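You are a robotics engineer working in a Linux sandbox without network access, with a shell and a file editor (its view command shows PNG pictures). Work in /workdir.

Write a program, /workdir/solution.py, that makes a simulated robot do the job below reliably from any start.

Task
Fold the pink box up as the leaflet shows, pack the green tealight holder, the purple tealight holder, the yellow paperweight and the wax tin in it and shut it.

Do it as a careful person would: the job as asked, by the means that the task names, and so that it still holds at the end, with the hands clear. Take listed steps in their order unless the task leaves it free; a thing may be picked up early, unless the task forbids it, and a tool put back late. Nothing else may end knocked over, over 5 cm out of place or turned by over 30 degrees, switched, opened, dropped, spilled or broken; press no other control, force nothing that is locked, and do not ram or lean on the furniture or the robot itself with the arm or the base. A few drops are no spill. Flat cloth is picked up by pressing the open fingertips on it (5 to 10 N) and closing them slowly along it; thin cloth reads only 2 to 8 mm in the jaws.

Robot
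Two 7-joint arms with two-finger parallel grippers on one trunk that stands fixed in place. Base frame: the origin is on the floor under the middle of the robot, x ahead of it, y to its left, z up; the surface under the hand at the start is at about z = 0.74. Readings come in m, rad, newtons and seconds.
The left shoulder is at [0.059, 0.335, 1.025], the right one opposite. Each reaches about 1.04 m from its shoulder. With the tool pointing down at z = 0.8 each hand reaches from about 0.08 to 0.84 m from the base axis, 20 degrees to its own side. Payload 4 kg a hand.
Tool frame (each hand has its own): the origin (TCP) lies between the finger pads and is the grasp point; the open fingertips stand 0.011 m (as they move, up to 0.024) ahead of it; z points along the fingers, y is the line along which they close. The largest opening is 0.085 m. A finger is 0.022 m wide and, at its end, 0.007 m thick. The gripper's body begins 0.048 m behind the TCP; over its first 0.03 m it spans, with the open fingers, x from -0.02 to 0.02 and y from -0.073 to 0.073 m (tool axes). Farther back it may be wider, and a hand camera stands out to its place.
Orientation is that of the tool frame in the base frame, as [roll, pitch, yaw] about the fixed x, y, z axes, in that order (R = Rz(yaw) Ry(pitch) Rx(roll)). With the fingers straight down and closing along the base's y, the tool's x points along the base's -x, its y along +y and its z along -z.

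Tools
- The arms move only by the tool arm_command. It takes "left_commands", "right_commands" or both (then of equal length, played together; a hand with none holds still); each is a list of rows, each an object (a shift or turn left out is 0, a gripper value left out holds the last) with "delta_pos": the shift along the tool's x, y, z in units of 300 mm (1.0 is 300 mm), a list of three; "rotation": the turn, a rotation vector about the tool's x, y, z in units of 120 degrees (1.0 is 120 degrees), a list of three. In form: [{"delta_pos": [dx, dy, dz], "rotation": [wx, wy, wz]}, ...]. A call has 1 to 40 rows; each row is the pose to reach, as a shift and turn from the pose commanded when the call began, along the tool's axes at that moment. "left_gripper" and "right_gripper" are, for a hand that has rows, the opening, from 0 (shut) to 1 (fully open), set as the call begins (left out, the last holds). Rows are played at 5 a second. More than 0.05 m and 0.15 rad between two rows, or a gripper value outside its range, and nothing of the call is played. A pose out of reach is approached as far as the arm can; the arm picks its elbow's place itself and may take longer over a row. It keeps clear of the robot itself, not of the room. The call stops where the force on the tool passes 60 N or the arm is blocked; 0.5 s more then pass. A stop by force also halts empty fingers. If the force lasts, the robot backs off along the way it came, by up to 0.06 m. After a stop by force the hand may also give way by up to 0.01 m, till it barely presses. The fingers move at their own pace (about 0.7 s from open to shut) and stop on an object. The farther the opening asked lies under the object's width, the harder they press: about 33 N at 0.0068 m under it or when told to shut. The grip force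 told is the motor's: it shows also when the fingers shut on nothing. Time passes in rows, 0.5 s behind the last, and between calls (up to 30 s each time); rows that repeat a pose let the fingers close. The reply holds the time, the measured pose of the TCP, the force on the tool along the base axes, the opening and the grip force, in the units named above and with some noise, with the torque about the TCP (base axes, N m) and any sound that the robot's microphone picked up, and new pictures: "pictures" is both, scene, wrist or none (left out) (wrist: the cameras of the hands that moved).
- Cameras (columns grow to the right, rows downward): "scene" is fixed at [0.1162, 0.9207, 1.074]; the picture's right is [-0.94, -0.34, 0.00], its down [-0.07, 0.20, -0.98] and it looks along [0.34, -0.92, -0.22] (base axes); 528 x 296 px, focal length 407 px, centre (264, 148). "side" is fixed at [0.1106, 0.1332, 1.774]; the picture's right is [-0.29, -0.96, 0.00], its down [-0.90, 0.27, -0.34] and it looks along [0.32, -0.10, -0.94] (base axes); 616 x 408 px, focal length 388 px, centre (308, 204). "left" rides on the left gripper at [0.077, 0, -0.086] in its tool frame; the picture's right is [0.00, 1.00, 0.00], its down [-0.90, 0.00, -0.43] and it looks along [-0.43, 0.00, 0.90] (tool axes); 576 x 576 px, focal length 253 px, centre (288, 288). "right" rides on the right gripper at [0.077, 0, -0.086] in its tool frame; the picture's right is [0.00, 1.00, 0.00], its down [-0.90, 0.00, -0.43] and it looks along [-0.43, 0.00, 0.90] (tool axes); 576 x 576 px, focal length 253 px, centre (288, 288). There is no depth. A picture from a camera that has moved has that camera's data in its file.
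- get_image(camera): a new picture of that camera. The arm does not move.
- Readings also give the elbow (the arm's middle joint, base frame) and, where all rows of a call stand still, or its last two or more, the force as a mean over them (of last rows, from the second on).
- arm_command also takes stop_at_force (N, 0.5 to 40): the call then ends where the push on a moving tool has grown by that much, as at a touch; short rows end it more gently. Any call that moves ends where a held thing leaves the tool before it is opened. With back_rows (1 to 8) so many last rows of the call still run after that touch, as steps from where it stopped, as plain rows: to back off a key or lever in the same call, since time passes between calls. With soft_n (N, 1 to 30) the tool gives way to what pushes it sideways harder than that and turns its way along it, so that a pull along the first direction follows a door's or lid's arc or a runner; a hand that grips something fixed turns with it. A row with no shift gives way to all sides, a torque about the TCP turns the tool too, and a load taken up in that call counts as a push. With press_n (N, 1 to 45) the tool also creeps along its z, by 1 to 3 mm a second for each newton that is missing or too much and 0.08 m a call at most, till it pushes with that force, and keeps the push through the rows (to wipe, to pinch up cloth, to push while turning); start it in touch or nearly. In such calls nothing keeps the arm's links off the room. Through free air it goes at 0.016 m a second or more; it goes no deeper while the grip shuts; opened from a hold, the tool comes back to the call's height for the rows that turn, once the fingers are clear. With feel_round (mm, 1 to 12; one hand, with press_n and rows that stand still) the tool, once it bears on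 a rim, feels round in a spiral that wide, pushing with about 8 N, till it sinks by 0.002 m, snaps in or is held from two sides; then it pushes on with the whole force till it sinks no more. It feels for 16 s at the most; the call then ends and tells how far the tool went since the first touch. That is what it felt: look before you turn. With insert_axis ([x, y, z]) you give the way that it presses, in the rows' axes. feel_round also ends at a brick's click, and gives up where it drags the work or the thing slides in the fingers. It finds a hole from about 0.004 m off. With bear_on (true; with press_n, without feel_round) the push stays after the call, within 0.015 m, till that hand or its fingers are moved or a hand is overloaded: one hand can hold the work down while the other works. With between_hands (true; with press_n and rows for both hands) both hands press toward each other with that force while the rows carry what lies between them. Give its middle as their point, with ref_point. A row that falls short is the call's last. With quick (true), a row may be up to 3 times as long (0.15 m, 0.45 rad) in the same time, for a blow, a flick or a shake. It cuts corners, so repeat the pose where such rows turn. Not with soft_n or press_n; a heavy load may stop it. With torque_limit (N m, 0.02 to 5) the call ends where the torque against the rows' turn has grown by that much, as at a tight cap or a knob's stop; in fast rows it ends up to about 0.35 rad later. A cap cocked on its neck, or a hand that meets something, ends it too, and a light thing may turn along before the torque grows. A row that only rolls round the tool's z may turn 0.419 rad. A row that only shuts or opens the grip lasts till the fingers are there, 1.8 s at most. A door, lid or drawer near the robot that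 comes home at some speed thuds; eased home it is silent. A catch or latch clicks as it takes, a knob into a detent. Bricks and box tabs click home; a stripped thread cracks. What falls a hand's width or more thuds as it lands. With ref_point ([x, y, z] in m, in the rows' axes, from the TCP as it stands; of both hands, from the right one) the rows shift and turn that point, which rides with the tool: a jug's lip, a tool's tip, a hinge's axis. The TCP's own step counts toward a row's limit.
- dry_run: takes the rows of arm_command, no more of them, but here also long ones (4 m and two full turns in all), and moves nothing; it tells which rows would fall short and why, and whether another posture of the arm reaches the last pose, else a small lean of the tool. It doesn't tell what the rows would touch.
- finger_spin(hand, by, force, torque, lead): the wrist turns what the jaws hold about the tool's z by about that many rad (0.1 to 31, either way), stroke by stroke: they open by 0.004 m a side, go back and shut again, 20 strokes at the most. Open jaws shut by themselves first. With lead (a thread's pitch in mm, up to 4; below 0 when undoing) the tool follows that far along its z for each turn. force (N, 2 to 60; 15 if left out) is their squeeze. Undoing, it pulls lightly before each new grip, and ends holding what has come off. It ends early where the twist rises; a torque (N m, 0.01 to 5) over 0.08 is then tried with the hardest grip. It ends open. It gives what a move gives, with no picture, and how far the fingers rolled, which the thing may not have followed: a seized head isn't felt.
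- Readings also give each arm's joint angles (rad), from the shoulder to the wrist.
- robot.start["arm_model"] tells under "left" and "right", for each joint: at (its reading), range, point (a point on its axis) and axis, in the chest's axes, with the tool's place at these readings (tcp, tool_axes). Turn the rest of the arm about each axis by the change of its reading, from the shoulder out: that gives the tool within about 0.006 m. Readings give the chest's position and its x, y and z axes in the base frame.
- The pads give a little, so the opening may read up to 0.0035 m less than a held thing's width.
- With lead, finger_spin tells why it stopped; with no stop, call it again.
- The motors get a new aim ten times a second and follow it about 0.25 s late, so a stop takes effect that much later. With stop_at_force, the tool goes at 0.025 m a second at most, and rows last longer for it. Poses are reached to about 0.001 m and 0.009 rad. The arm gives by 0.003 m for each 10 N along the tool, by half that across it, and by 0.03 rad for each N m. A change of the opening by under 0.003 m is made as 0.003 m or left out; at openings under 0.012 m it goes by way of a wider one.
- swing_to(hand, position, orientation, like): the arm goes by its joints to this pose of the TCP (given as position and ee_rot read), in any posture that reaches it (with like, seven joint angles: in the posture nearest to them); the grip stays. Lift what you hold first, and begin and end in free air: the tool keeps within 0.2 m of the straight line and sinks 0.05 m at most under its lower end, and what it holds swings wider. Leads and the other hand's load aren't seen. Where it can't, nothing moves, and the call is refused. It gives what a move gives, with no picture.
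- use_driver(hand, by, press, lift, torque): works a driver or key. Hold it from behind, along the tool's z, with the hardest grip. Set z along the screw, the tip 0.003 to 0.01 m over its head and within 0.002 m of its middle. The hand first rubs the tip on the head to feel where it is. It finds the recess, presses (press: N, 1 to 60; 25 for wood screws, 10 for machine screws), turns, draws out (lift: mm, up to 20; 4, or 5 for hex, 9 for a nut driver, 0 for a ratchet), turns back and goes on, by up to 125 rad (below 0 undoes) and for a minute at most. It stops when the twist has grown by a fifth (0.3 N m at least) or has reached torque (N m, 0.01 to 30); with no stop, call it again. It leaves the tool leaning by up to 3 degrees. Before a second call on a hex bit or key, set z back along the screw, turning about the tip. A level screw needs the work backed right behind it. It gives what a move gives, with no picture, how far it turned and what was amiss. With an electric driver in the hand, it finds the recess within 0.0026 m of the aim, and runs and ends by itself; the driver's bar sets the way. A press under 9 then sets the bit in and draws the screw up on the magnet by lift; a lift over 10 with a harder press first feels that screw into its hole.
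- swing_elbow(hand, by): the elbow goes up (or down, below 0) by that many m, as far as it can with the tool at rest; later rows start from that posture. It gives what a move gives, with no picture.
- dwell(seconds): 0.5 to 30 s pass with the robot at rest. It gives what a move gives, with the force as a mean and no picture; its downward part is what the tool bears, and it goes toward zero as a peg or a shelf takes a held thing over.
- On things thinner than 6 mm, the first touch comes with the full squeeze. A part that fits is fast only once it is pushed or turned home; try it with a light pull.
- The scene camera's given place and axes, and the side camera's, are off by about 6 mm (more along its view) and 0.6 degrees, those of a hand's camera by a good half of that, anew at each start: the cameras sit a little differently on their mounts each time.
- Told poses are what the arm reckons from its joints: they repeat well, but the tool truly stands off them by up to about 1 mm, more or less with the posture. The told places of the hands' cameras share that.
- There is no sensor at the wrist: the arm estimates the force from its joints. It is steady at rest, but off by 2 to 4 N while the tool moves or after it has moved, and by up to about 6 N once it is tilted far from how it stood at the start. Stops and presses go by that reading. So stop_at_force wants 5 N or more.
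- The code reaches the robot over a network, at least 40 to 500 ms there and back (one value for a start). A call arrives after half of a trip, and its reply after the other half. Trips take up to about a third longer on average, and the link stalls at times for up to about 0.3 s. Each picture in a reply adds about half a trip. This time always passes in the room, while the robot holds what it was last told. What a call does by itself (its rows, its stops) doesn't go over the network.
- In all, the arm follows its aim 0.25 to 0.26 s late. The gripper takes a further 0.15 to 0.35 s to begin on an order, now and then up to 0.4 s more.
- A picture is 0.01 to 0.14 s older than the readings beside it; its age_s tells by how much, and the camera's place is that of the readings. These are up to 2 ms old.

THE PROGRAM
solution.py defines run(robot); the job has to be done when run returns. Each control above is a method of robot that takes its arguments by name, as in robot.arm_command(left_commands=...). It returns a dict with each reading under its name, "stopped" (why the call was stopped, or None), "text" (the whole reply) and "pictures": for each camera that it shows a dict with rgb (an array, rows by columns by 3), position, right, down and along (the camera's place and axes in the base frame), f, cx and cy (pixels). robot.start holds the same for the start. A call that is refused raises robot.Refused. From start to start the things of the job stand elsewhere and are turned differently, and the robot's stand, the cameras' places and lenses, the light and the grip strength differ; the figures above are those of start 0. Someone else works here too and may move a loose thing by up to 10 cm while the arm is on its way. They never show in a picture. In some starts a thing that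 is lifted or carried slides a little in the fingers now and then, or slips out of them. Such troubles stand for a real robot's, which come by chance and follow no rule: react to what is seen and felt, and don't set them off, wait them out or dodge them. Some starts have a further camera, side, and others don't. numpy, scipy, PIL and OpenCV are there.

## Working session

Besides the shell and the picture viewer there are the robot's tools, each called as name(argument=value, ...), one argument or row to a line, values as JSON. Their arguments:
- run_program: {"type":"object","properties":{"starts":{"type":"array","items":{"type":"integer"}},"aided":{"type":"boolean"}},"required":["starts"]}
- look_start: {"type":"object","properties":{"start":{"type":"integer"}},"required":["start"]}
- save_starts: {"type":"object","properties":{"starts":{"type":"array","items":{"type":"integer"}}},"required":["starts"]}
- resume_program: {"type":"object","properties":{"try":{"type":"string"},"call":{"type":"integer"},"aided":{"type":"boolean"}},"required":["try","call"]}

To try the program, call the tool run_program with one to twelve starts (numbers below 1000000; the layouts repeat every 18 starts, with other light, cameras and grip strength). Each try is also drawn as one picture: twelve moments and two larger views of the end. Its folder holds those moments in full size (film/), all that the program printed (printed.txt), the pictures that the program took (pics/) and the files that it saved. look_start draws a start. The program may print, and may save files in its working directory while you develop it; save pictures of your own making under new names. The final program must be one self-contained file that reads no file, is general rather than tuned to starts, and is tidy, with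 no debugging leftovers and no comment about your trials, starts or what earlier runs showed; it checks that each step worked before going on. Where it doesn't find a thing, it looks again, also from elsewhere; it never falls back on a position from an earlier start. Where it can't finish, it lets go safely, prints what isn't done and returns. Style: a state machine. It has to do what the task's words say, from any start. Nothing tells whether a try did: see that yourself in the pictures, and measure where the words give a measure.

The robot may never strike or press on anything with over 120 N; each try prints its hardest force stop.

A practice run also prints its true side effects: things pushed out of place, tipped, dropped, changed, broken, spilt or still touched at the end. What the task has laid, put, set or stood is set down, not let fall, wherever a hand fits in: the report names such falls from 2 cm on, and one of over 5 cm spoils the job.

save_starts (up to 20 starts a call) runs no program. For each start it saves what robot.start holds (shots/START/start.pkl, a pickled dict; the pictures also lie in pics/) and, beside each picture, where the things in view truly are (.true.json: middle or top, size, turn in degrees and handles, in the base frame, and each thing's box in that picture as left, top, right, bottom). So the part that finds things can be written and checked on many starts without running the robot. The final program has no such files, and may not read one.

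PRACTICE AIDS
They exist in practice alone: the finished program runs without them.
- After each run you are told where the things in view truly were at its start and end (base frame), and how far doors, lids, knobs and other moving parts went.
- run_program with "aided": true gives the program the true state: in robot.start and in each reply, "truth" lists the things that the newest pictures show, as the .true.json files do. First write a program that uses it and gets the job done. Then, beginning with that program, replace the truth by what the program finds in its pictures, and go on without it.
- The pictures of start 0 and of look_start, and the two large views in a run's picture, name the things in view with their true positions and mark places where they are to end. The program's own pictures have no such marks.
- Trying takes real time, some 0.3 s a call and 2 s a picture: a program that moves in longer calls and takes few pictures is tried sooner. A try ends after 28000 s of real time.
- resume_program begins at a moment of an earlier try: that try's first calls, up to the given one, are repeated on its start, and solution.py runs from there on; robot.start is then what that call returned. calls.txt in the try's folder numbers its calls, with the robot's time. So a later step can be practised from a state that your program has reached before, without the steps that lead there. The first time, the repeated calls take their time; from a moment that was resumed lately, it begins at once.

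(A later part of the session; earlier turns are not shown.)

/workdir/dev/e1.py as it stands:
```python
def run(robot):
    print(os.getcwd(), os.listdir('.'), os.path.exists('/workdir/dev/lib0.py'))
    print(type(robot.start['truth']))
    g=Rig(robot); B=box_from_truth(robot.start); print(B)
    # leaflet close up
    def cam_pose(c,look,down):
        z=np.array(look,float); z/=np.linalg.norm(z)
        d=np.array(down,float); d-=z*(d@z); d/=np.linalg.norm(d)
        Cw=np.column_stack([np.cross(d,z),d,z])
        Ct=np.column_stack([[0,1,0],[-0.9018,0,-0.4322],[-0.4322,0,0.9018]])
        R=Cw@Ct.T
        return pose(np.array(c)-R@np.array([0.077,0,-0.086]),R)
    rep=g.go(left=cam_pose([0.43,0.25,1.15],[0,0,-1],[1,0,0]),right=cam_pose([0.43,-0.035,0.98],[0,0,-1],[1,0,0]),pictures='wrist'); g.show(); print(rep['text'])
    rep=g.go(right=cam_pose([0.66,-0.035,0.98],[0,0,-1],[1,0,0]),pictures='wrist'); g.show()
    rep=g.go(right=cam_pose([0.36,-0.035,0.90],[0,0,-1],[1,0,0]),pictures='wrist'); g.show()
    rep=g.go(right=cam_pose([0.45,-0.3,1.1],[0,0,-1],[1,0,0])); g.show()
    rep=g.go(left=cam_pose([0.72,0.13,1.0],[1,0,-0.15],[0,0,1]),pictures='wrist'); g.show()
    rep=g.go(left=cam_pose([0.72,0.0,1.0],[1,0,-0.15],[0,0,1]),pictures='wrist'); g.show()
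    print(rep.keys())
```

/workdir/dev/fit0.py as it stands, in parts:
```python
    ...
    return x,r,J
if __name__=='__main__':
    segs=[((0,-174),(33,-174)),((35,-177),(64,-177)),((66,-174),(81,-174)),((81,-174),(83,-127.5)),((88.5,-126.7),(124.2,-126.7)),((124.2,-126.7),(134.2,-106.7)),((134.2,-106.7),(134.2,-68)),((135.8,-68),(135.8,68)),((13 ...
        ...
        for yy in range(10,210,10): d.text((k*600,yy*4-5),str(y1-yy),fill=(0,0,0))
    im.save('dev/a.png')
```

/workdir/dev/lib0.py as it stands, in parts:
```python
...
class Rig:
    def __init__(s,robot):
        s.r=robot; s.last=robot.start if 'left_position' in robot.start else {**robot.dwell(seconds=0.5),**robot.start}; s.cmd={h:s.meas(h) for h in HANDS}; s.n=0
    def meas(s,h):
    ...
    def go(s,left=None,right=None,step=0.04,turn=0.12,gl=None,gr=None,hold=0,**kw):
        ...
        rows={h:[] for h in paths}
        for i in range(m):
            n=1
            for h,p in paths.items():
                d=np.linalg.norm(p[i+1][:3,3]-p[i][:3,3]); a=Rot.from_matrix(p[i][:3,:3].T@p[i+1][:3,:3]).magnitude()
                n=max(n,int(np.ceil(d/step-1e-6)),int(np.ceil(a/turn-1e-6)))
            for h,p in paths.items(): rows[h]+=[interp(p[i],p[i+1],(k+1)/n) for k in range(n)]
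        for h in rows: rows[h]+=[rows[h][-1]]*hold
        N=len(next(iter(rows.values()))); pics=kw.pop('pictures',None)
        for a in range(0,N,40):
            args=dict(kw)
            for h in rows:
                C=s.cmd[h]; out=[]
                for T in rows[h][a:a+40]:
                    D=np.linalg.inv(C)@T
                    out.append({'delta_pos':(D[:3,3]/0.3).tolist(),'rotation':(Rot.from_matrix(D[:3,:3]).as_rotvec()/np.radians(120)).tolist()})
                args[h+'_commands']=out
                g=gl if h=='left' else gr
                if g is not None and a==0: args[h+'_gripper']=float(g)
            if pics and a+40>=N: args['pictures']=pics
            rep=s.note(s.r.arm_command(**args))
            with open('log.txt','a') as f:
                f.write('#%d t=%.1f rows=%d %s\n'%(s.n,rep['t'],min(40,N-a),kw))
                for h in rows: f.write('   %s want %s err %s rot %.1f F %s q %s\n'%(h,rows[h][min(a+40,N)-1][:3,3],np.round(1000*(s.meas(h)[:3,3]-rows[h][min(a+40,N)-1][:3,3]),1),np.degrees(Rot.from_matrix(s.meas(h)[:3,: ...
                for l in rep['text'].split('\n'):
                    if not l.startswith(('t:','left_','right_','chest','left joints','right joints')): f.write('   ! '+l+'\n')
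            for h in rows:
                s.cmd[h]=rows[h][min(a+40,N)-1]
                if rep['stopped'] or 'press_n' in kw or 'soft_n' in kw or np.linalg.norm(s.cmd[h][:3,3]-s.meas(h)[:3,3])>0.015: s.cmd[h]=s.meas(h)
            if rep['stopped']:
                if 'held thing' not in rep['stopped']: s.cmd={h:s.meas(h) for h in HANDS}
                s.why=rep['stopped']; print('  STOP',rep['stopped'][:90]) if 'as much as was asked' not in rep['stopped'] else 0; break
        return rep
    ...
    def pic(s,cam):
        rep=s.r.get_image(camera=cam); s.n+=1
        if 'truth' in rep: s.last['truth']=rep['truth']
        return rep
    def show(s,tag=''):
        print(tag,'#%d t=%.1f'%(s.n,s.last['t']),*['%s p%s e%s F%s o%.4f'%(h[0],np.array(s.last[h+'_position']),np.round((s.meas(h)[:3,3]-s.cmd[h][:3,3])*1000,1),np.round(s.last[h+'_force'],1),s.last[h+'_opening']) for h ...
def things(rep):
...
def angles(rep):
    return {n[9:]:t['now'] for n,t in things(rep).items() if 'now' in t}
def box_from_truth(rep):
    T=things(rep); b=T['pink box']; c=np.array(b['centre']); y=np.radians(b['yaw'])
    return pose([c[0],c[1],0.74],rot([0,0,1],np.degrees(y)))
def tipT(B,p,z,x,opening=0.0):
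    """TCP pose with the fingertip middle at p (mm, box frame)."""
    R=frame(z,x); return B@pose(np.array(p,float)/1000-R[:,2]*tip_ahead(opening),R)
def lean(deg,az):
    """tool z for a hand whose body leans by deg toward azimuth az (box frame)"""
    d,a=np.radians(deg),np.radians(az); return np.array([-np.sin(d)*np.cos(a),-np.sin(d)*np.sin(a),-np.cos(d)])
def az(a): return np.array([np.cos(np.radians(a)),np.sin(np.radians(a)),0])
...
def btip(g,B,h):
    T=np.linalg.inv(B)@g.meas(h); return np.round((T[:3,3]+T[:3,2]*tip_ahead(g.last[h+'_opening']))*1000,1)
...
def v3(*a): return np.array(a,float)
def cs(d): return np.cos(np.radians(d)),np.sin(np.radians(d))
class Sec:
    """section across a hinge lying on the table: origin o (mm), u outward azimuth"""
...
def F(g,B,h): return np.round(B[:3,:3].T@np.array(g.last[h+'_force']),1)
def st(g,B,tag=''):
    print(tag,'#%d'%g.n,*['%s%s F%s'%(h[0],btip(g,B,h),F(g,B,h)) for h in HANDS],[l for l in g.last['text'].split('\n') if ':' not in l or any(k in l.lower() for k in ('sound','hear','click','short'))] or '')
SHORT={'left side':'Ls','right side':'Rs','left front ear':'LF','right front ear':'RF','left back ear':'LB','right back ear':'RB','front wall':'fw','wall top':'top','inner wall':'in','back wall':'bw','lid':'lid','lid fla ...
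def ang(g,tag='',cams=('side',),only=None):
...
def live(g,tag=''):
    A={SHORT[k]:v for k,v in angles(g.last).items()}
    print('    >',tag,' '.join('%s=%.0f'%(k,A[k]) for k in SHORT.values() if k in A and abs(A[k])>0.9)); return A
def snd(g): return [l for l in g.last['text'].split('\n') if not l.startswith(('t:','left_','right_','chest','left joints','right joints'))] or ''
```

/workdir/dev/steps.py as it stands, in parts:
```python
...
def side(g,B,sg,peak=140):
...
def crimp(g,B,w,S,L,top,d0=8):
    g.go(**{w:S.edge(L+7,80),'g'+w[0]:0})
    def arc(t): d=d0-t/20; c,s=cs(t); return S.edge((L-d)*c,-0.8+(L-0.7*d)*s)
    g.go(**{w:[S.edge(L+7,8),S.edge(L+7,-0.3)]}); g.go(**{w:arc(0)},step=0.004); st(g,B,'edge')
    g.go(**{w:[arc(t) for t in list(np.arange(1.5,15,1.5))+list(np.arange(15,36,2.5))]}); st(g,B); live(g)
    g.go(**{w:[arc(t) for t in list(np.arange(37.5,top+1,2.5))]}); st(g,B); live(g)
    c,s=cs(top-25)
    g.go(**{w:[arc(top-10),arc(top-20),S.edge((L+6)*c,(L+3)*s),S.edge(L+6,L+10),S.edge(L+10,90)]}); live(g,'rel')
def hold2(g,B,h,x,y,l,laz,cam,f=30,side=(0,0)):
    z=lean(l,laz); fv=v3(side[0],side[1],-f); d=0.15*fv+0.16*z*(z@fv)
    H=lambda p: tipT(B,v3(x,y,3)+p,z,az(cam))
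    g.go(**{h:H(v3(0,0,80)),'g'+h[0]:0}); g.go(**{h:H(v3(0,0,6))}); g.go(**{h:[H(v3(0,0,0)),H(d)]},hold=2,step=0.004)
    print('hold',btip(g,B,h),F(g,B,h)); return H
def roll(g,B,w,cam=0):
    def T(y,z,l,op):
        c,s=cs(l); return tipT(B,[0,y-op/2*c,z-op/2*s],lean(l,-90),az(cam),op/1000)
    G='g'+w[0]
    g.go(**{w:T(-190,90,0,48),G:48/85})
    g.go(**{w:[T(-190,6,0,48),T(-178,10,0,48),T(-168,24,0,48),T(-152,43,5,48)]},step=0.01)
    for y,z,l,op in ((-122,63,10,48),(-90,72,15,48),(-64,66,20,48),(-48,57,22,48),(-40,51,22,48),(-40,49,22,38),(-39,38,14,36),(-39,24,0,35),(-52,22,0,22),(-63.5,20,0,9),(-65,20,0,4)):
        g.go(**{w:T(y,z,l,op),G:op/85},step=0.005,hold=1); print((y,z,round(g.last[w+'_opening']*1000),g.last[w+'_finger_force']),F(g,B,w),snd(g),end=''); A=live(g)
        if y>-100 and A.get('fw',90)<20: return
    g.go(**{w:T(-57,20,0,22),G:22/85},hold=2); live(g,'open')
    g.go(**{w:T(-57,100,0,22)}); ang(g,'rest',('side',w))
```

```bash
cd /workdir
cat > dev/sim.py <<'E'
import mujoco, numpy as np, cv2, copy
from scipy.spatial.transform import Rotation as Rot
from scipy.spatial import ConvexHull
HANDS=('left','right')
def mir(p): return [(-x,y) for x,y in p]
def sym(p): return p+mir(p)[::-1]
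EF=[(88.5,-68.2),(134,-68.2),(134,-107.8),(124,-128.3),(88.5,-128.3)]; EB=[(88.5,68.2),(134,68.2),(134,104.3),(124,125.2),(88.5,125.2)]
SD=[(86.6,-68.2),(135.8,-68.2),(135.8,68.2),(86.6,68.2)]; WG=[(82.2,127),(90,128.8),(100.3,135.3),(111.3,148.8),(123.2,173.8),(123.2,231.8),(82.2,247.2)]
# name,parent,outline,pivot,axis,crease length
PAN=[('right side','base',SD,(86.6,0),(0,-1),136),('left side','base',mir(SD),(-86.6,0),(0,1),136),
('right front ear','right side',EF,(111,-68.2),(-1,0),46),('left front ear','left side',mir(EF),(-111,-68.2),(-1,0),46),
('right back ear','right side',EB,(111,68.2),(1,0),46),('left back ear','left side',mir(EB),(-111,68.2),(1,0),46),
('front wall','base',sym([(87.5,-71.6),(87.5,-120.7)]),(0,-71.6),(-1,0),173),('wall top','front wall',sym([(83.8,-120.7),(83.8,-127.6)]),(0,-120.7),(-1,0),168),
('inner wall','wall top',sym([(83.8,-127.6),(81,-174.4)]),(0,-127.6),(-1,0),168),
('back wall','base',sym([(86.6,71.6),(86.6,120.8)]),(0,71.6),(1,0),173),('lid','back wall',sym([(82.2,120.8),(82.2,253.6)]),(0,120.8),(1,0),164),
('lid flap','lid',sym([(77.2,253.6),(65.7,294.3)]),(0,253.6),(1,0),154),
('right lid wing','lid',WG,(82.2,190),(0,-1),120),('left lid wing','lid',mir(WG),(-82.2,190),(0,1),120)]
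def fm(a,s=1e-3): return ' '.join('%.6g'%(x*s) for x in np.ravel(a))
def build(mu_cc,mu_t,mu_p,mu_f,items):
    meshes=[]
    def mesh(n,v): meshes.append('<mesh name="%s" vertex="%s"/>'%(n,fm(v))); return n
    prism=lambda o:[(x,y,z) for x,y in o for z in (-1.5,1.5)]
    def kids(par):
        s=''
        for n,p,o,pv,ax,L in PAN:
            if p==par: s+='<body name="%s"><joint name="%s" pos="%s 0" axis="%d %d 0" armature="3e-5" damping="%g" stiffness="1"/><geom class="c" mesh="%s"/>%s</body>'%(n,n,fm(pv),*ax,L*4e-5,mesh(n,prism(o)),kids(n))
        return s
    box='<body name="base" pos="0 0 0.7415"><freejoint/><geom class="c" mesh="%s"/>%s</body>'%(mesh('base',prism(sym([(86.6,-71.6),(86.6,71.6)]))),kids('base'))
    ex=lambda pts,w:[(x,y,z) for y,z in pts for x in (-w,w)]
    f0=-25.6
    mesh('pad',ex([(f0,51),(f0+4.2,51),(f0+7.5,48),(f0+7.5,13.5),(f0,13.5)],11)); mesh('rib',ex([(f0+4.2,51),(f0+13.5,41),(f0+13.5,13.5),(f0+2,13.5)],7.5))
    mesh('fol',ex([(f0+2,13),(f0+13.5,15),(5,2),(3,-5),(-22,1)],13.5)); mesh('spr',ex([(-5,4),(4,-5),(42,40),(33,48)],19.5)); mesh('cpl',ex([(-5,0),(5,-3),(11,47),(1,49)],9)); mesh('drv',ex([(-5,-6),(-5,6),(35,2),(35,-9)],10))
    hands='';eq='';act='';ten=''
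    for h in HANDS:
        f=''
        for k,q in (('a','1 0 0 0'),('b','0 0 0 1')):
            n=h+k; sg=1 if k=='a' else -1
            f+=f'''<body name="{n}drv" pos="0 {sg*.0306} .0549" quat="{q}"><joint name="{n}drv" axis="1 0 0" range="0 .83" armature=".005" damping=".1" solreflimit=".005 1"/><geom class="g" mesh="drv"/>
<body name="{n}cpl" pos="0 .0315 -.0041"><joint axis="1 0 0" range="-1.57 0" armature=".001" solreflimit=".005 1" solimplimit=".95 .99 .001"/><geom class="g" mesh="cpl"/></body></body>
<body name="{n}spr" pos="0 {sg*.0132} .0609" quat="{q}"><joint axis="1 0 0" range="-.2967 .85" armature=".001" stiffness=".05" springref="2.62" damping=".00125"/><geom class="g" mesh="spr"/>
<body name="{n}fol" pos="0 .055 .0375"><joint axis="1 0 0" pos="0 -.018 .0065" range="-.8727 .8727" armature=".001"/><geom class="g" mesh="fol"/><geom class="g" mesh="rib"/><geom class="g" mesh="pad" friction="{mu_p}" priority="2"/><site name="{n}pad" pos="0 {f0/1000} .032"/></body></body>'''
            eq+=f'<connect anchor="0 0 0" body1="{n}fol" body2="{n}cpl" solimp=".95 .99 .001" solref=".005 1"/>'
        eq+=f'<joint joint1="{h}adrv" joint2="{h}bdrv" solimp=".95 .99 .001" solref=".005 1"/>'
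        ten+=f'<fixed name="{h}"><joint joint="{h}adrv" coef=".5"/><joint joint="{h}bdrv" coef=".5"/></fixed>'
        hands+=f'''<body name="{h}aim" mocap="true"><site name="{h}aim"/></body><body name="{h}"><freejoint name="{h}"/><inertial pos="0 0 0" mass="1.5" diaginertia=".01 .01 .01"/><site name="{h}tcp"/>
<body name="{h}b" pos="0 0 -.1384"><geom class="g" type="box" size=".02 .037 .012" pos="0 0 .066"/><geom class="g" type="cylinder" size=".04 .03" pos="0 0 .024"/><geom class="g" type="cylinder" size=".047 .08" pos="0 0 -.086"/><geom class="g" type="box" size=".02 .022 .015" pos=".075 0 .036"/>{f}</body></body>'''
        for i,(kp,kv) in enumerate([(5500,200)]*2+[(3000,150)]+[(33,1.3)]*3): act+=f'<position site="{h}tcp" refsite="{h}aim" gear="{fm(np.eye(6)[i],1)}" kp="{kp}" kv="{kv}"/>'
        act+=f'<position tendon="{h}" kp="100" kv="5" forcerange="-3.6 3.6"/>'
    it=''.join('<body pos="%g %g .756"><freejoint/><geom type="cylinder" size=".026 .011" mass=".06" contype="1" conaffinity="15"/></body>'%p for p in items)
    xml=f'''<mujoco><compiler angle="radian"/><option timestep="0.002" integrator="implicitfast" cone="elliptic" impratio="10"><flag multiccd="enable"/></option>
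<default><geom solref=".004 1" solimp=".95 .99 .001"/><default class="c"><geom type="mesh" density="170" friction="{mu_cc}" contype="1" conaffinity="15"/></default><default class="g"><geom type="mesh" density="500" friction="{mu_f}" priority="1" contype="2" conaffinity="9"/></default></default>
<asset>{''.join(meshes)}</asset><worldbody><geom type="plane" size="1 1 1" pos="0 0 .74" friction="{mu_t}" priority="1" contype="8" conaffinity="3"/>{box}{hands}{it}</worldbody><tendon>{ten}</tendon><equality>{eq}<joint name="latch" joint1="inner wall" polycoef="1.5708 0 0 0 0" active="false"/><joint joint1="wall top" polycoef="1.5708 0 0 0 0" active="false"/><joint joint1="front wall" polycoef="1.5708 0 0 0 0" active="false"/></equality><actuator>{act}</actuator></mujoco>'''
    xml=xml.replace('<body name="left','<body gravcomp="1" name="left').replace('<body name="right','<body gravcomp="1" name="right')
    for n,*_ in PAN: xml=xml.replace('<body gravcomp="1" name="%s"'%n,'<body name="%s"'%n)
    return mujoco.MjModel.from_xml_string(xml)
class Sim:
    def __init__(s,mu_cc=.5,mu_t=.45,mu_p=.8,mu_f=.5,My=.9,ratio=.57,peaks={},items=(),off=(0,0,0)):
        s.m=m=build(mu_cc,mu_t,mu_p,mu_f,items); s.d=d=mujoco.MjData(m); s.names=[p[0] for p in PAN]; s.ratio=ratio; s.off=off
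        s.j=np.array([m.joint(n).id for n in s.names]); s.q=m.jnt_qposadr[s.j]; s.My=np.array([p[5] for p in PAN])*My/1000
        s.peak=np.radians([max(10,peaks.get(n,10)) for n in s.names]); s.rest=s.restof(s.peak); d.qpos[s.q]=s.rest; s.cmd={}; s.grip={h:1. for h in HANDS}; s.gq={h:0. for h in HANDS}; s.film=[]; s.maxf=0; s.heard=''
        for h,y in (('left',-.3),('right',.3)):
            a=m.joint(h).qposadr[0]; d.qpos[a:a+7]=[y,0,1,0,0,1,0]; s.cmd[h]=(np.array([y,0,1.]),Rot.from_quat([0,1,0,0])); s.aim(h,*s.cmd[h])
        s.steps(100); s.start=s.reply()
    def restof(s,p): return np.maximum(0,s.ratio*(p-np.radians(10)))
    def aim(s,h,p,R): i=s.m.body(h+'aim').mocapid[0]; s.d.mocap_pos[i]=p; s.d.mocap_quat[i]=R.as_quat(scalar_first=True)
    def steps(s,n):
        m,d=s.m,s.d
        for _ in range(n//5):
            q=d.qpos[s.q]; up=q>s.peak; s.rest=np.where(up,s.rest+s.restof(q)-s.restof(s.peak),s.rest); s.peak=np.maximum(s.peak,q)
            e=s.peak-s.rest; lo=np.maximum(0,s.rest-e-q)*s.ratio; s.rest=s.rest-lo; s.peak=s.peak-lo/s.ratio
            m.jnt_stiffness[s.j]=s.My/(s.peak-s.rest); m.qpos_spring[s.q]=s.rest
            if not d.eq_active[-1] and q[6]>1.48 and q[6:9].sum()>4.64 and q[7]>1.3 and q[8]>1.3: d.eq_active[-3:]=1; s.heard='click'
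            for k,h in enumerate(HANDS):
                w=np.arcsin(.037/.0575)-np.arcsin((.037-(1-s.grip[h])*.0426)/.0575)+(.06 if s.grip[h]==0 else 0); s.gq[h]+=np.clip(w-s.gq[h],-.012,.012); d.ctrl[7*k+6]=s.gq[h]
            mujoco.mj_step(m,d,5)
    def meas(s,h): b=s.d.body(h); return b.xpos.copy(),Rot.from_matrix(b.xmat.reshape(3,3))
    def force(s,h): k=7*HANDS.index(h); return -s.cmd_R(h).apply(s.d.actuator_force[k:k+3])
    def cmd_R(s,h): return Rot.from_quat(s.d.mocap_quat[s.m.body(h+'aim').mocapid[0]],scalar_first=True)
    def ang(s): return dict(zip(s.names,np.degrees(s.d.qpos[s.q])))
    def reply(s,stop=None):
        d=s.d; r={'t':d.time,'stopped':stop,'text':'t:'+('\nsound: '+s.heard if s.heard else ''),'pictures':{}}; s.heard=''
        for k,h in enumerate(HANDS):
            p,R=s.meas(h); r.update({h+'_position':p,h+'_ee_rot':R.as_euler('xyz'),h+'_force':np.round(s.force(h),1),h+'_opening':float(np.linalg.norm(d.site(h+'apad').xpos-d.site(h+'bpad').xpos)),h+'_finger_force':round(d.actuator_force[7*k+6]*9.2,1),h+'_joint angles':[0]*7})
        b=d.body('base'); M=b.xmat.reshape(3,3)
        r['truth']=[{'name':'pink box '+n,'now':a} for n,a in s.ang().items()]+[{'name':'pink box','centre':np.round(b.xpos+[s.off[0]/1000,s.off[1]/1000,0],4).tolist(),'yaw':round(float(np.degrees(np.arctan2(M[1,0],M[0,0])))+s.off[2],1),'tilt':round(float(np.degrees(np.arccos(min(1,M[2,2])))))}]
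        return r
    def get_image(s,camera): return s.reply()
    def dwell(s,seconds): s.steps(int(seconds*500)); return s.reply()
    def arm_command(s,stop_at_force=None,pictures=None,**kw):
        hs=[h for h in HANDS if h+'_commands' in kw]; base=dict(s.cmd); stop=None; f0={h:s.force(h) for h in hs}
        for h in hs: s.grip[h]=kw.get(h+'_gripper',s.grip[h])
        for i in range(len(kw[hs[0]+'_commands'])):
            prev=dict(s.cmd); new={}
            for h in hs: r=kw[h+'_commands'][i]; p,R=base[h]; new[h]=(p+R.apply(np.array(r['delta_pos'])*.3),R*Rot.from_rotvec(np.array(r['rotation'])*np.radians(120)))
            n=20 if not stop_at_force else max(20,int(max(np.linalg.norm(new[h][0]-prev[h][0]) for h in hs)/.00025))
            dR={h:(prev[h][1].inv()*new[h][1]).as_rotvec() for h in hs}; RR={h:prev[h][1]*Rot.from_rotvec(np.outer(np.arange(1,n+1)/n,dR[h])) for h in hs}
            for k in range(n):
                for h in hs: t=(k+1)/n; s.cmd[h]=(prev[h][0]*(1-t)+new[h][0]*t,RR[h][k]); s.aim(h,*s.cmd[h])
                s.steps(5)
                if stop_at_force and any(np.linalg.norm(s.force(h)-f0[h])>stop_at_force+5 for h in hs): stop='the force on the tool changed by as much as was asked'; break
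            if any(np.linalg.norm(s.force(h))>60 for h in hs): stop='force over 60'
            s.maxf=max([s.maxf]+[np.linalg.norm(s.force(h)) for h in hs])
            if stop:
                for h in HANDS: s.cmd[h]=s.meas(h); s.aim(h,*s.cmd[h])
                break
        s.steps(200); s.film.append((s.d.geom_xpos.copy(),s.d.geom_xmat.copy())); return s.reply(stop)
    def draw(s,frames,views=((0,0),),c=(0,0,40),sc=1.6,size=(320,260),out='dev/a.png',cols=4):
        m=s.m; ims=[]
        for i in frames:
            P,M=s.film[i]
            for azm,el in views:
                a,e=np.radians([azm,el]); v=np.array([np.cos(e)*np.cos(a),np.cos(e)*np.sin(a),np.sin(e)]); r=np.array([-np.sin(a),np.cos(a),0]); u=np.cross(v,r)
                X,Y=np.meshgrid(np.arange(size[0]),np.arange(size[1])); im=np.full((size[1],size[0],3),235,np.uint8); zb=np.full(im.shape[:2],-1e9)
                for g in range(1,m.ngeom):
                    z=m.geom_size[g]
                    if m.geom_type[g]==7: k=m.geom_dataid[g]; V=m.mesh_vert[m.mesh_vertadr[k]:m.mesh_vertadr[k]+m.mesh_vertnum[k]]
                    elif m.geom_type[g]==6: V=np.array([[i,j,k] for i in (-1,1) for j in (-1,1) for k in (-1,1)])*z
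                    else: V=np.array([[z[0]*np.cos(t),z[0]*np.sin(t),k*z[1]] for t in np.arange(12)*np.pi/6 for k in (-1,1)])
                    W=(V@M[g].reshape(3,3).T+P[g]-[0,0,.74])*1000-c; Q=np.stack([size[0]/2+sc*W@r,size[1]/2-sc*W@u,W@v],1); H=ConvexHull(Q)
                    n=m.body(m.geom_bodyid[g]).name; card=n in s.names or n=='base'; col=np.array([(250,150,180),(120,200,120),(130,160,250),(240,200,90)][('ear' in n)+2*('wing' in n or 'inner' in n)+3*('flap' in n or 'top' in n)] if card else (110,110,110))
                    for t,q in zip(H.simplices,H.equations):
                        if q[2]>1e-4:
                            mk=np.zeros(im.shape[:2],np.uint8); cv2.fillConvexPoly(mk,np.round(Q[t,:2]*16).astype(np.int32),1,shift=4); yy,xx=np.nonzero(mk); zz=np.minimum(-(q[0]*xx+q[1]*yy+q[3])/q[2],Q[t,2].max()); ok=zz>zb[yy,xx]
                            nn=q[:3]*[sc,sc,1]; nn/=np.linalg.norm(nn); zb[yy[ok],xx[ok]]=zz[ok]; im[yy[ok],xx[ok]]=col*(.45+.55*abs(nn@[.3,-.5,.8]))
                cv2.putText(im,str(i),(3,12),0,.4,(0,0,0)); ims.append(im)
        ims+=[ims[0]*0]*(-len(ims)%cols); cv2.imwrite(out,np.vstack([np.hstack(ims[k:k+cols]) for k in range(0,len(ims),cols)])[...,::-1])
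E
cat > dev/t1.py <<'E'
import sys,os; sys.path.insert(0,'dev')
from sim import *
exec(open('dev/lib0.py').read().replace("'log.txt'","'/dev/null'")); exec(open('dev/steps.py').read())
pk={n:(136 if 'side' in n else 162) for n,*_ in PAN[:6]}
s=Sim(peaks=pk); t=time.time()
g=Rig(s); B=box_from_truth(s.start)
g.go(left=tipT(B,[-60,-170,120],lean(0,0),az(-90)))
hold2(g,B,'right',0,35,25,90,180,32,(0,-5))
crimp(g,B,'left',Sec(B,(0,-124),-90,True,0),49,85)
B=box_from_truth(g.pic('side')); print(B[:2,3]); n=len(s.film)
roll(g,B,'left'); print(time.time()-t,s.d.time)
s.draw([n-3,n+1,n+3,n+4,n+5,n+7,n+8,n+9,n+10,n+11,n+12,n+13],views=((10,12),),c=(0,-70,55))
E
python3 dev/t1.py 2>&1 | cut -c1-170
```

```text
hold [-0.  34.5  3.4] [ 0.   3.3 31.5]
edge #7 l[  -0.  -176.4   -0.6] F[ 0.  -2.3  1.3] r[-0.  32.3 -5.8] F[0.  0.7 1.6] 
 #8 l[  -0.  -171.1   24.6] F[ 0.  -5.3  0. ] r[-0.  33.  -4.7] F[0.  2.9 5.4] 
    >  Ls=72 Rs=72 LF=87 RF=87 LB=87 RB=87 fw=8 top=6 in=5
 #9 l[  -0.  -138.9   45.2] F[0. 0. 0.] r[ 0.  32.7 -4.4] F[0.  1.4 6.6] 
    >  Ls=72 Rs=72 LF=87 RF=87 LB=87 RB=87 fw=2
    > rel Ls=72 Rs=72 LF=87 RF=87 LB=87 RB=87 fw=2
[0.     0.0192]
(-122, 63, 47, np.float64(-2.1)) [0. 0. 0.]     >  Ls=72 Rs=72 LF=87 RF=87 LB=87 RB=87 fw=2
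(-90, 72, 47, np.float64(-2.1)) [0. 0. 0.]     >  Ls=72 Rs=72 LF=87 RF=87 LB=87 RB=87 fw=2
4.235471487045288 36.79999999999901
Traceback (most recent call last):
  File "/workdir/dev/t1.py", line 12, in <module>
    s.draw([n-3,n+1,n+3,n+4,n+5,n+7,n+8,n+9,n+10,n+11,n+12,n+13],views=((10,12),),c=(0,-70,55))
    ~~~~~~^^^^^^^^^^^^^^^^^^^^^^^^^^^^^^^^^^^^^^^^^^^^^^^^^^^^^^^^^^^^^^^^^^^^^^^^^^^^^^^^^^^^^
  File "/workdir/dev/sim.py", line 110, in draw
    P,M=s.film[i]
        ~~~~~~^^^
IndexError: list index out of range
```

```bash
cd /workdir && python3 - <<'E'
s=open('dev/sim.py').read()
s=s.replace('''<geom class="g" mesh="pad" friction="{mu_p}" priority="2"/>''','''<geom class="g" name="{n}pad" mesh="pad" friction="{mu_p}" priority="2"/>''')
s=s.replace('''<tendon>{ten}</tendon>''','''<contact><pair geom1="leftapad" geom2="leftbpad" solref=".004 1" solimp=".95 .99 .001"/><pair geom1="rightapad" geom2="rightbpad" solref=".004 1" solimp=".95 .99 .001"/></contact><tendon>{ten}</tendon>''')
s=s.replace("round(d.actuator_force[7*k+6]*9.2,1)","round(float(d.actuator_force[7*k+6])*9.2,1)")
open('dev/sim.py','w').write(s)
E
python3 dev/t1.py 2>&1 | cut -c1-170
```

```text
hold [-0.  34.8  4.4] [ 0.   3.6 34.1]
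edge #7 l[  -0.  -181.9    0.2] F[  0.  -30.1   3. ] r[ 0.  37.   4.4] F[ 0.  13.9 32.6] 
 #8 l[  -0.  -172.9   26.5] F[  0.  -14.7   5.2] r[ 0.  36.   4.4] F[ 0.1  9.3 32.7] 
    >  Ls=72 Rs=72 LF=87 RF=87 LB=87 RB=87 top=23 in=10
 #9 l[   0.  -139.6   46.3] F[ 0.1 -3.6  2.9] r[-0.  34.7  4.4] F[ 0.   3.4 34.2] 
    >  Ls=72 Rs=72 LF=87 RF=87 LB=87 RB=87 top=69 in=9
    > rel Ls=72 Rs=72 LF=87 RF=87 LB=87 RB=87 top=33
[-0.      0.0053]
(-122, 63, 47, -3.1) [-0.3 -2.2  0.1]     >  Ls=72 Rs=72 LF=87 RF=87 LB=87 RB=87 fw=31 top=59 in=6
(-90, 72, 47, -2.8) [-0.4 -2.2  1. ]     >  Ls=72 Rs=72 LF=87 RF=87 LB=87 RB=87 fw=54 top=58 in=6
(-64, 66, 51, -2.2) [-0.2 -1.9  1.7]     >  Ls=72 Rs=72 LF=87 RF=87 LB=87 RB=87 fw=69 top=57 in=6
(-48, 57, 55, -1.8) [ 0.1 -1.5  1.6]     >  Ls=72 Rs=72 LF=89 RF=89 LB=87 RB=87 fw=77 top=58 in=6
(-40, 51, 60, -2.0) [ 0.  -1.5  1.2]     >  Ls=73 Rs=72 LF=92 RF=92 LB=87 RB=87 fw=80 top=56 in=5
(-40, 49, 53, -0.8) [-0.2 -2.5  1.4]     >  Ls=73 Rs=73 LF=98 RF=98 LB=87 RB=87 fw=86 top=50 in=4
(-39, 38, 52, -1.5) [ 0.  -1.6  2.6]     >  Ls=76 Rs=76 LF=106 RF=106 LB=87 RB=87 fw=88 top=59 in=6
(-39, 24, 52, -1.5) [ 0.2 -1.1  5.8]     >  Ls=84 Rs=84 LF=119 RF=119 LB=87 RB=87 fw=93 top=72 in=11
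(-52, 22, 43, -1.2) [ 0.1 -0.1  6.6]     >  Ls=85 Rs=85 LF=116 RF=116 LB=87 RB=87 fw=90 top=77 in=10
(-63.5, 20, 36, 1.9) [ 0.  -2.6 11.5]     >  Ls=85 Rs=85 LF=116 RF=116 LB=87 RB=87 fw=91 top=76 in=8
(-65, 20, 34, 6.3) [ -0.3 -12.6  11.4]     >  Ls=85 Rs=85 LF=117 RF=117 LB=87 RB=87 fw=92 top=75 in=7
    > open Ls=86 Rs=86 LF=117 RF=117 LB=87 RB=87 fw=92 top=76 in=9
   >> rest #28 Ls=72 Rs=72 LF=87 RF=87 LB=87 RB=87 fw=47 top=38 ([0.0, 0.0063, 0.7413], 0.0, 0)
5.970142841339111 48.60000000001343
```

```bash
cd /workdir && python3 - <<'E'
s=open('dev/sim.py').read()
s=s.replace('''range="-1.57 0" armature=".001"''','''range="-1.57 0" stiffness=".1" springref="2" armature=".001"''')
s=s.replace("[(5500,200)]*2+[(3000,150)]","[(1900,100)]*3").replace("My=.9,","My=1.,")
open('dev/sim.py','w').write(s)
s=open('dev/steps.py').read()
s=s.replace("z=lean(l,laz); fv=v3(side[0],side[1],-f); d=0.15*fv+0.16*z*(z@fv)","z=lean(l,laz); d=v3(side[0],side[1],-f)")
open('dev/steps.py','w').write(s)
s=open('dev/t1.py').read()
s=s.replace("180,32,(0,-5))","180,14,(0,-2))").replace("s=Sim(peaks=pk)","s=Sim(peaks=pk,mu_cc=float(sys.argv[1]))")
open('dev/t1.py','w').write(s)
E
python3 dev/t1.py 0.4 2>&1 | sed 's/LB=.*RB=..//; s/Rs=.. //; s/RF=[0-9]* //' | cut -c1-130; python3 dev/t1.py 0.8 2>&1 | sed 's/LB=.*RB=..//; s/Rs=.. //; s/RF=[0-9]* //'| cut -c1-130 | tail -13
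```

```text
hold [-0.  34.7  4.4] [ 0.   3.3 29.3]
edge #7 l[  -0.  -184.9    0.1] F[  0.  -16.5   1.7] r[-0.  34.2  4.4] F[ 0.   2.5 29.3] 
 #8 l[  -0.1 -178.    26.4] F[ -0.2 -14.5   3.1] r[ 0.  35.3  4.4] F[ 0.   4.6 29.3] 
    >  Ls=72 LF=87  fw=4 top=13 in=9
 #9 l[   0. -141.   47.] F[ 0.1 -3.9  3.1] r[ 0.  34.8  4.4] F[ 0.   3.5 29.3] 
    >  Ls=72 LF=87  top=70 in=9
    > rel Ls=72 LF=87  top=34
[-0.      0.0028]
(-122, 63, 47, -3.2) [-0.2 -2.4  0. ]     >  Ls=72 LF=87  fw=30 top=59 in=6
(-90, 72, 47, -2.8) [-0.1 -2.4  1.1]     >  Ls=72 LF=87  fw=53 top=58 in=6
(-64, 66, 47, -1.4) [ 0.  -1.9  4.2]     >  Ls=72 LF=87  fw=69 top=68 in=8
(-48, 57, 47, -0.4) [-0.2 -1.3  6.6]     >  Ls=78 LF=109  fw=82 top=74 in=8
(-40, 51, 48, 0.7) [ 0.  -0.5  8.1]     >  Ls=84 LF=122  fw=90 top=76 in=8
(-40, 49, 37, 0.4) [ 0.1 -0.6  8. ]     >  Ls=87 LF=122  fw=90 top=81 in=8
(-39, 38, 38, 7.9) [-0.2 -1.2 16.1]     >  Ls=90 LF=119  fw=88 top=88 in=9
(-39, 24, 52, 0.7) [-0.1 -1.2  4.1]     >  Ls=86 LF=108  fw=89 top=79 in=7
(-52, 22, 43, 1.3) [ 0.  -1.3  5.2]     >  Ls=86 LF=107  fw=88 top=80 in=7
(-63.5, 20, 36, 2.2) [-0.2 -3.1  8.3]     >  Ls=86 LF=107  fw=89 top=79 in=6
(-65, 20, 33, 4.5) [-0.2 -7.1  8.4]     >  Ls=86 LF=108  fw=91 top=76 in=4
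    > open Ls=87 LF=108  fw=91 top=78 in=6
   >> rest #28 Ls=72 LF=87  fw=46 top=45 ([0.0001, 0.0033, 0.7413], 0.0, 0)
6.841015577316284 48.800000000013675
(-90, 72, 47, -2.8) [-0.1 -2.4  1.1]     >  Ls=72 LF=87  fw=53 top=58 in=6
(-64, 66, 47, -1.4) [ 0.  -1.9  4.2]     >  Ls=72 LF=87  fw=69 top=68 in=8
(-48, 57, 48, 0.7) [ 0.1 -0.7  8.2]     >  Ls=76 LF=111  fw=83 top=71 in=8
(-40, 51, 48, 1.6) [0.1 0.3 9.6]     >  Ls=82 LF=125  fw=92 top=72 in=8
(-40, 49, 37, 1.7) [ 0.1  0.2 10.7]     >  Ls=84 LF=127  fw=93 top=75 in=8
(-39, 38, 51, 0.7) [-0.4 -1.5  3.5]     >  Ls=76 LF=108  fw=88 top=61 in=6
(-39, 24, 52, 0.0) [-0.2 -0.9  7.5]     >  Ls=82 LF=121  fw=94 top=69 in=8
(-52, 22, 43, 0.5) [-0.1  0.2  8. ]     >  Ls=83 LF=119  fw=92 top=73 in=8
(-63.5, 20, 36, 1.9) [-0.1 -1.7 10.7]     >  Ls=82 LF=117  fw=92 top=72 in=6
(-65, 20, 33, 4.7) [-0.1 -5.8 11.3]     >  Ls=82 LF=117  fw=94 top=68 in=5
    > open Ls=82 LF=119  fw=94 top=69 in=6
   >> rest #28 Ls=72 LF=87  fw=48 top=38 ([0.0001, 0.0031, 0.7413], 0.0, 0)
8.280804872512817 48.800000000013675
```

View /workdir/dev/a.png

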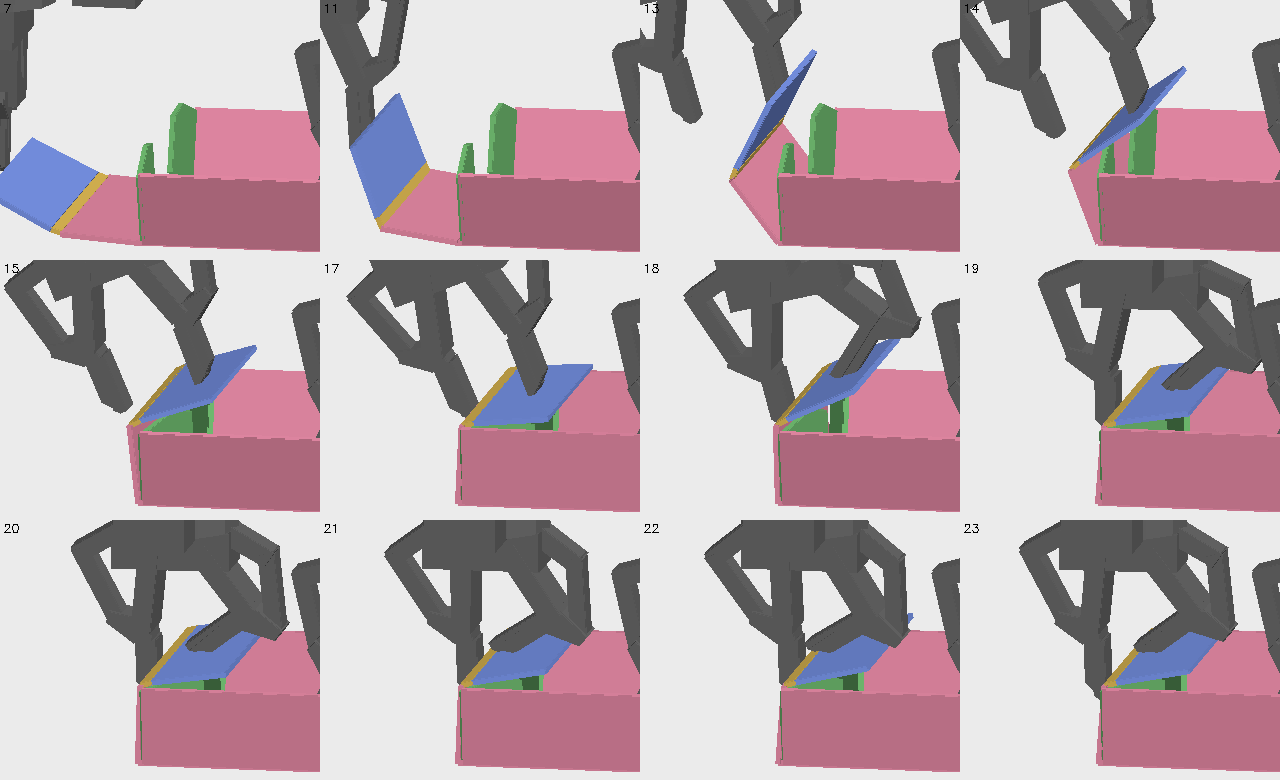

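```bash
cd /workdir && cat >> dev/steps.py <<'E'
def roll2(g,B,w,top=45,cam=-90,v=True,x=0):
    T=lambda y,z: tipT(B,[x,y,z],lean(0,0),az(cam))      # y = finger middle
    lead=lambda y,z:T(y-11,z); trail=lambda y,z:T(y+11,z)
    def arc(t): d=8-t/20; c,s=cs(t); return lead(-124-(49-d)*c,-1.3+(49-0.7*d)*s)
    g.go(**{w:lead(-181,80),'g'+w[0]:0}); g.go(**{w:[lead(-181,8),lead(-181,-0.8)]}); g.go(**{w:arc(0)},step=0.004)
    g.go(**{w:[arc(t) for t in list(np.arange(1.5,15,1.5))+list(np.arange(15,top+1,2.5))]}); v and (st(g,B),live(g))
    g.go(**{w:[arc(top-15),lead(-178,12),lead(-178,2),lead(-166,2)]},step=0.01); v and live(g,'seat')
    P=[lead(-160,22),lead(-145,45),lead(-115,68),lead(-80,80),lead(-55,80),lead(-42,74),lead(-32,64),lead(-26,54),trail(-45,46),trail(-40,36),trail(-42,26),trail(-52,16),trail(-62,12),trail(-70,12)]
    out=[]
    for p in P:
        g.go(**{w:p},step=0.006); A={SHORT[k]:a for k,a in angles(g.last).items()}; out.append((A,F(g,B,w)))
        if v: print(btip(g,B,w)[1:],F(g,B,w)[1:],snd(g),' '.join('%s=%.0f'%(k,A[k]) for k in ('Ls','LF','RF','fw','top','in') if k in A))
    g.go(**{w:[trail(-55,12),trail(-55,80)]}); return out
E
cat > dev/t1.py <<'E'
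import sys,os; sys.path.insert(0,'dev')
from sim import *
exec(open('dev/lib0.py').read().replace("'log.txt'","'/dev/null'")); exec(open('dev/steps.py').read())
def trial(a):
    ep,mu,top,v=a
    s=Sim(peaks={n:(136 if 'side' in n else ep) for n,*_ in PAN[:6]},mu_cc=mu)
    g=Rig(s); B=box_from_truth(s.start)
    g.go(left=tipT(B,[-60,-170,120],lean(0,0),az(90)))
    H=lambda z:tipT(B,[0,40,z],lean(25,90),az(180)); g.go(right=H(80),gr=0); g.go(right=[H(5),H(-11)]); n=len(s.film)
    o=roll2(g,B,'left',top,90,v); A=s.ang()
    if v: s.draw(n+np.array([4,6,7,8,9,10,11,12,13,14,15,17]),views=((10,12),),c=(0,-70,55))
    return a,'latched' if s.d.eq_active[-1] else 'NO',round(max(x[0]['LF'] for x in o)),round(max(np.linalg.norm(x[1]) for x in o[:-1])),np.round(s.d.body('base').xpos[:2]*1000)
if __name__=='__main__':
    from multiprocessing import Pool
    for r in Pool(2).map(trial,[(ep,mu,top,ep==110 and mu==.8 and top==45) for ep in (100,110,135,162) for mu in (.4,.8) for top in (45,70)]): print(r)
E
python3 dev/t1.py
```

```text
  STOP force over 60
  STOP force over 60
  STOP force over 60
  STOP force over 60
  STOP force over 60
((100, 0.4, 45, False), 'latched', 106, 9, array([0., 2.]))
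((100, 0.4, 70, False), 'latched', 106, 9, array([0., 2.]))
((100, 0.8, 45, False), 'NO', 132, 35, array([0., 5.]))
((100, 0.8, 70, False), 'NO', 132, 35, array([0., 5.]))
((110, 0.4, 45, False), 'latched', 106, 9, array([0., 2.]))
((110, 0.4, 70, False), 'latched', 106, 9, array([0., 2.]))
((110, 0.8, 45, True), 'NO', 128, 35, array([0., 5.]))
((110, 0.8, 70, False), 'NO', 128, 35, array([0., 4.]))
((135, 0.4, 45, False), 'NO', 112, 39, array([-0., -5.]))
((135, 0.4, 70, False), 'NO', 113, 44, array([  0., -39.]))
((135, 0.8, 45, False), 'NO', 126, 36, array([0., 5.]))
((135, 0.8, 70, False), 'NO', 126, 36, array([0., 4.]))
((162, 0.4, 45, False), 'NO', 120, 32, array([  0., -37.]))
((162, 0.4, 70, False), 'NO', 120, 33, array([ -0., -35.]))
((162, 0.8, 45, False), 'NO', 123, 35, array([ -0., -32.]))
((162, 0.8, 70, False), 'NO', 123, 35, array([  0., -32.]))
```

```bash
cd /workdir && python3 - <<'E'
s=open('dev/steps.py').read()
s=s[:s.index('def roll2(')]+'''PATHS={'a':[('l',-160,22),('l',-145,45),('l',-115,68),('l',-80,80),('l',-55,80),('l',-42,74),('l',-32,64),('l',-26,54),('t',-45,46),('t',-40,36),('t',-42,26),('t',-52,16),('t',-62,12),('t',-68,12)],
'b':[('l',-160,22),('l',-145,45),('l',-115,66),('l',-85,74),('l',-62,72),('l',-48,66),('l',-38,58),('l',-32,52),('t',-48,45),('t',-43,36),('t',-44,26),('t',-52,16),('t',-62,12),('t',-68,12)],
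'c':[('l',-160,22),('l',-145,45),('l',-115,66),('l',-85,74),('l',-62,72),('l',-48,66),('l',-34,58),('l',-18,54),('t',-36,48),('t',-40,38),('t',-46,28),('t',-54,16),('t',-62,12),('t',-68,12)]}
def roll2(g,B,w,path,cam=-90,v=True,x=0):
    T=lambda y,z: tipT(B,[x,y,z],lean(0,0),az(cam))      # y = finger middle
    lead=lambda y,z:T(y-11,z); trail=lambda y,z:T(y+11,z)
    g.go(**{w:lead(-181,80),'g'+w[0]:0}); g.go(**{w:[lead(-181,2),lead(-166,2)]},step=0.01)
    out=[]
    for k,y,z in PATHS[path]:
        g.go(**{w:(lead if k=='l' else trail)(y,z)},step=0.006); A={SHORT[k]:a for k,a in angles(g.last).items()}; out.append((A,F(g,B,w)))
        if v: print(btip(g,B,w)[1:],F(g,B,w)[1:],snd(g),' '.join('%s=%.0f'%(k,A[k]) for k in ('Ls','LF','RF','fw','top','in') if k in A),flush=True)
        if g.last['stopped'] or (np.linalg.norm(F(g,B,w))>35): break
    g.go(**{w:[trail(-55,12),trail(-55,80)]}); return out
'''
open('dev/steps.py','w').write(s)
E
cat > dev/t1.py <<'E'
import sys,os; sys.path.insert(0,'dev')
from sim import *
exec(open('dev/lib0.py').read().replace("'log.txt'","'/dev/null'").replace("print('  STOP'","0 and print('  STOP'")); exec(open('dev/steps.py').read())
def trial(a,v=False):
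    sp,ep,tp,ip,path,mu=a
    s=Sim(peaks={**{n:(sp if 'side' in n else ep) for n,*_ in PAN[:6]},'wall top':tp,'inner wall':ip},mu_cc=mu)
    g=Rig(s); B=box_from_truth(s.start)
    g.go(left=tipT(B,[-60,-170,120],lean(0,0),az(90)))
    H=lambda z:tipT(B,[0,50,z],lean(25,90),az(180)); g.go(right=H(80),gr=0); g.go(right=[H(5),H(-11)]); n=len(s.film)
    o=roll2(g,B,'left',path,90,v); A=s.ang()
    if v: s.draw(np.minimum(len(s.film)-1,n+np.array([3,4,5,6,7,8,9,10,11,12,13,15])),views=((10,12),),c=(0,-70,55))
    return '%s%3d/%2d'%('+' if s.d.eq_active[-1] else '-',max(x[0]['LF'] for x in o),max(np.linalg.norm(x[1]) for x in o[:13]))
if __name__=='__main__':
    from multiprocessing import Pool
    P=Pool(2)
    for c in ((168,110,45,10),(155,110,45,10),(138,110,10,60),(138,110,10,110),(138,162,10,110),(138,90,45,10)):
        print(c,*[p+':'+' '.join(P.map(trial,[(*c,p,mu) for mu in (.5,1.)])) for p in 'abc'])
E
time python3 dev/t1.py
```

```text
(168, 110, 45, 10) a:+ 90/ 8 -124/39 b:+ 90/ 9 -125/37 c:+ 90/ 6 -127/30
(155, 110, 45, 10) a:+102/15 -128/39 b:+ 90/10 -127/38 c:+ 90/ 6 -129/30
(138, 110, 10, 60) a:-128/37 -133/37 b:-127/37 -142/36 c:-128/32 -142/33
(138, 110, 10, 110) a:- 56/ 0 - 56/ 0 b:- 56/ 0 - 56/ 0 c:- 56/ 0 - 56/ 0
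(138, 162, 10, 110) a:- 86/ 0 - 86/ 0 b:- 86/ 0 - 86/ 0 c:- 86/ 0 - 86/ 0
(138, 90, 45, 10) a:-128/38 -152/36 b:-125/36 -154/35 c:-128/30 -172/36
real	1m7.870s
user	2m0.961s
sys	0m0.279s
```

```bash
cd /workdir && cat > dev/t2.py <<'E'
from t1 import *
print(trial((168,110,45,10,'b',1.),True)); print(trial((138,110,10,60,'b',.5),True))
E
python3 dev/t2.py
```

```text
[-172.7   22.2] [-3.1  0.5]  Ls=88 LF=57 RF=57 fw=4 top=33 in=5
[-157.2   44.5] [-2.2 -0.9]  Ls=81 LF=59 RF=59 fw=16 top=38 in=6
[-127.6   66.4] [-3.   0.8]  Ls=72 LF=64 RF=64 fw=35 top=43 in=8
[-97.9  75.8] [-3.5  3.4]  Ls=65 LF=73 RF=73 fw=55 top=50 in=8
[-74.2  74.3] [-2.2  4.5]  Ls=70 LF=82 RF=82 fw=71 top=56 in=8
[-60.   69.6] [-2.   6.8]  Ls=72 LF=99 RF=99 fw=82 top=59 in=9
[-49.2  62.5] [-0.6  8.4]  Ls=77 LF=115 RF=115 fw=91 top=63 in=9
[-44.2  57.5] [-2.5 10.2]  Ls=82 LF=123 RF=123 fw=95 top=66 in=10
[-42.6  55.2] [-10.2  19.3]  Ls=83 LF=125 RF=125 fw=95 top=64 in=19
[-40.2  53.8] [-14.8  34.1]  Ls=84 LF=126 RF=126 fw=94 top=64 in=22
-125/37
[-171.5   21.6] [-0.9 -0.7]  Ls=73 LF=57 RF=57 fw=5 top=3 in=38
[-157.    44.4] [-1.8 -1. ]  Ls=73 LF=57 RF=57 fw=13 top=6 in=46
[-128.    66.6] [-3.7  1.2]  Ls=69 LF=60 RF=60 fw=33 top=8 in=52
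[-97.8  75.8] [-3.4  3.4]  Ls=64 LF=71 RF=71 fw=53 top=12 in=57
[-74.2  74.1] [-2.2  4.1]  Ls=67 LF=80 RF=80 fw=68 top=19 in=57
[-60.   69.5] [-2.   6.6]  Ls=69 LF=93 RF=93 fw=79 top=21 in=59
[-49.1  63.2] [-0.3  9.7]  Ls=72 LF=109 RF=109 fw=89 top=21 in=61
[-42.5  57.8] [ 0.6 11. ]  Ls=77 LF=120 RF=120 fw=95 top=22 in=63
[-38.9  56.2] [-3.5 21.2]  Ls=79 LF=125 RF=125 fw=97 top=33 in=51
[-37.   55.2] [-8.7 36.3]  Ls=80 LF=127 RF=127 fw=97 top=41 in=43
-127/37
```

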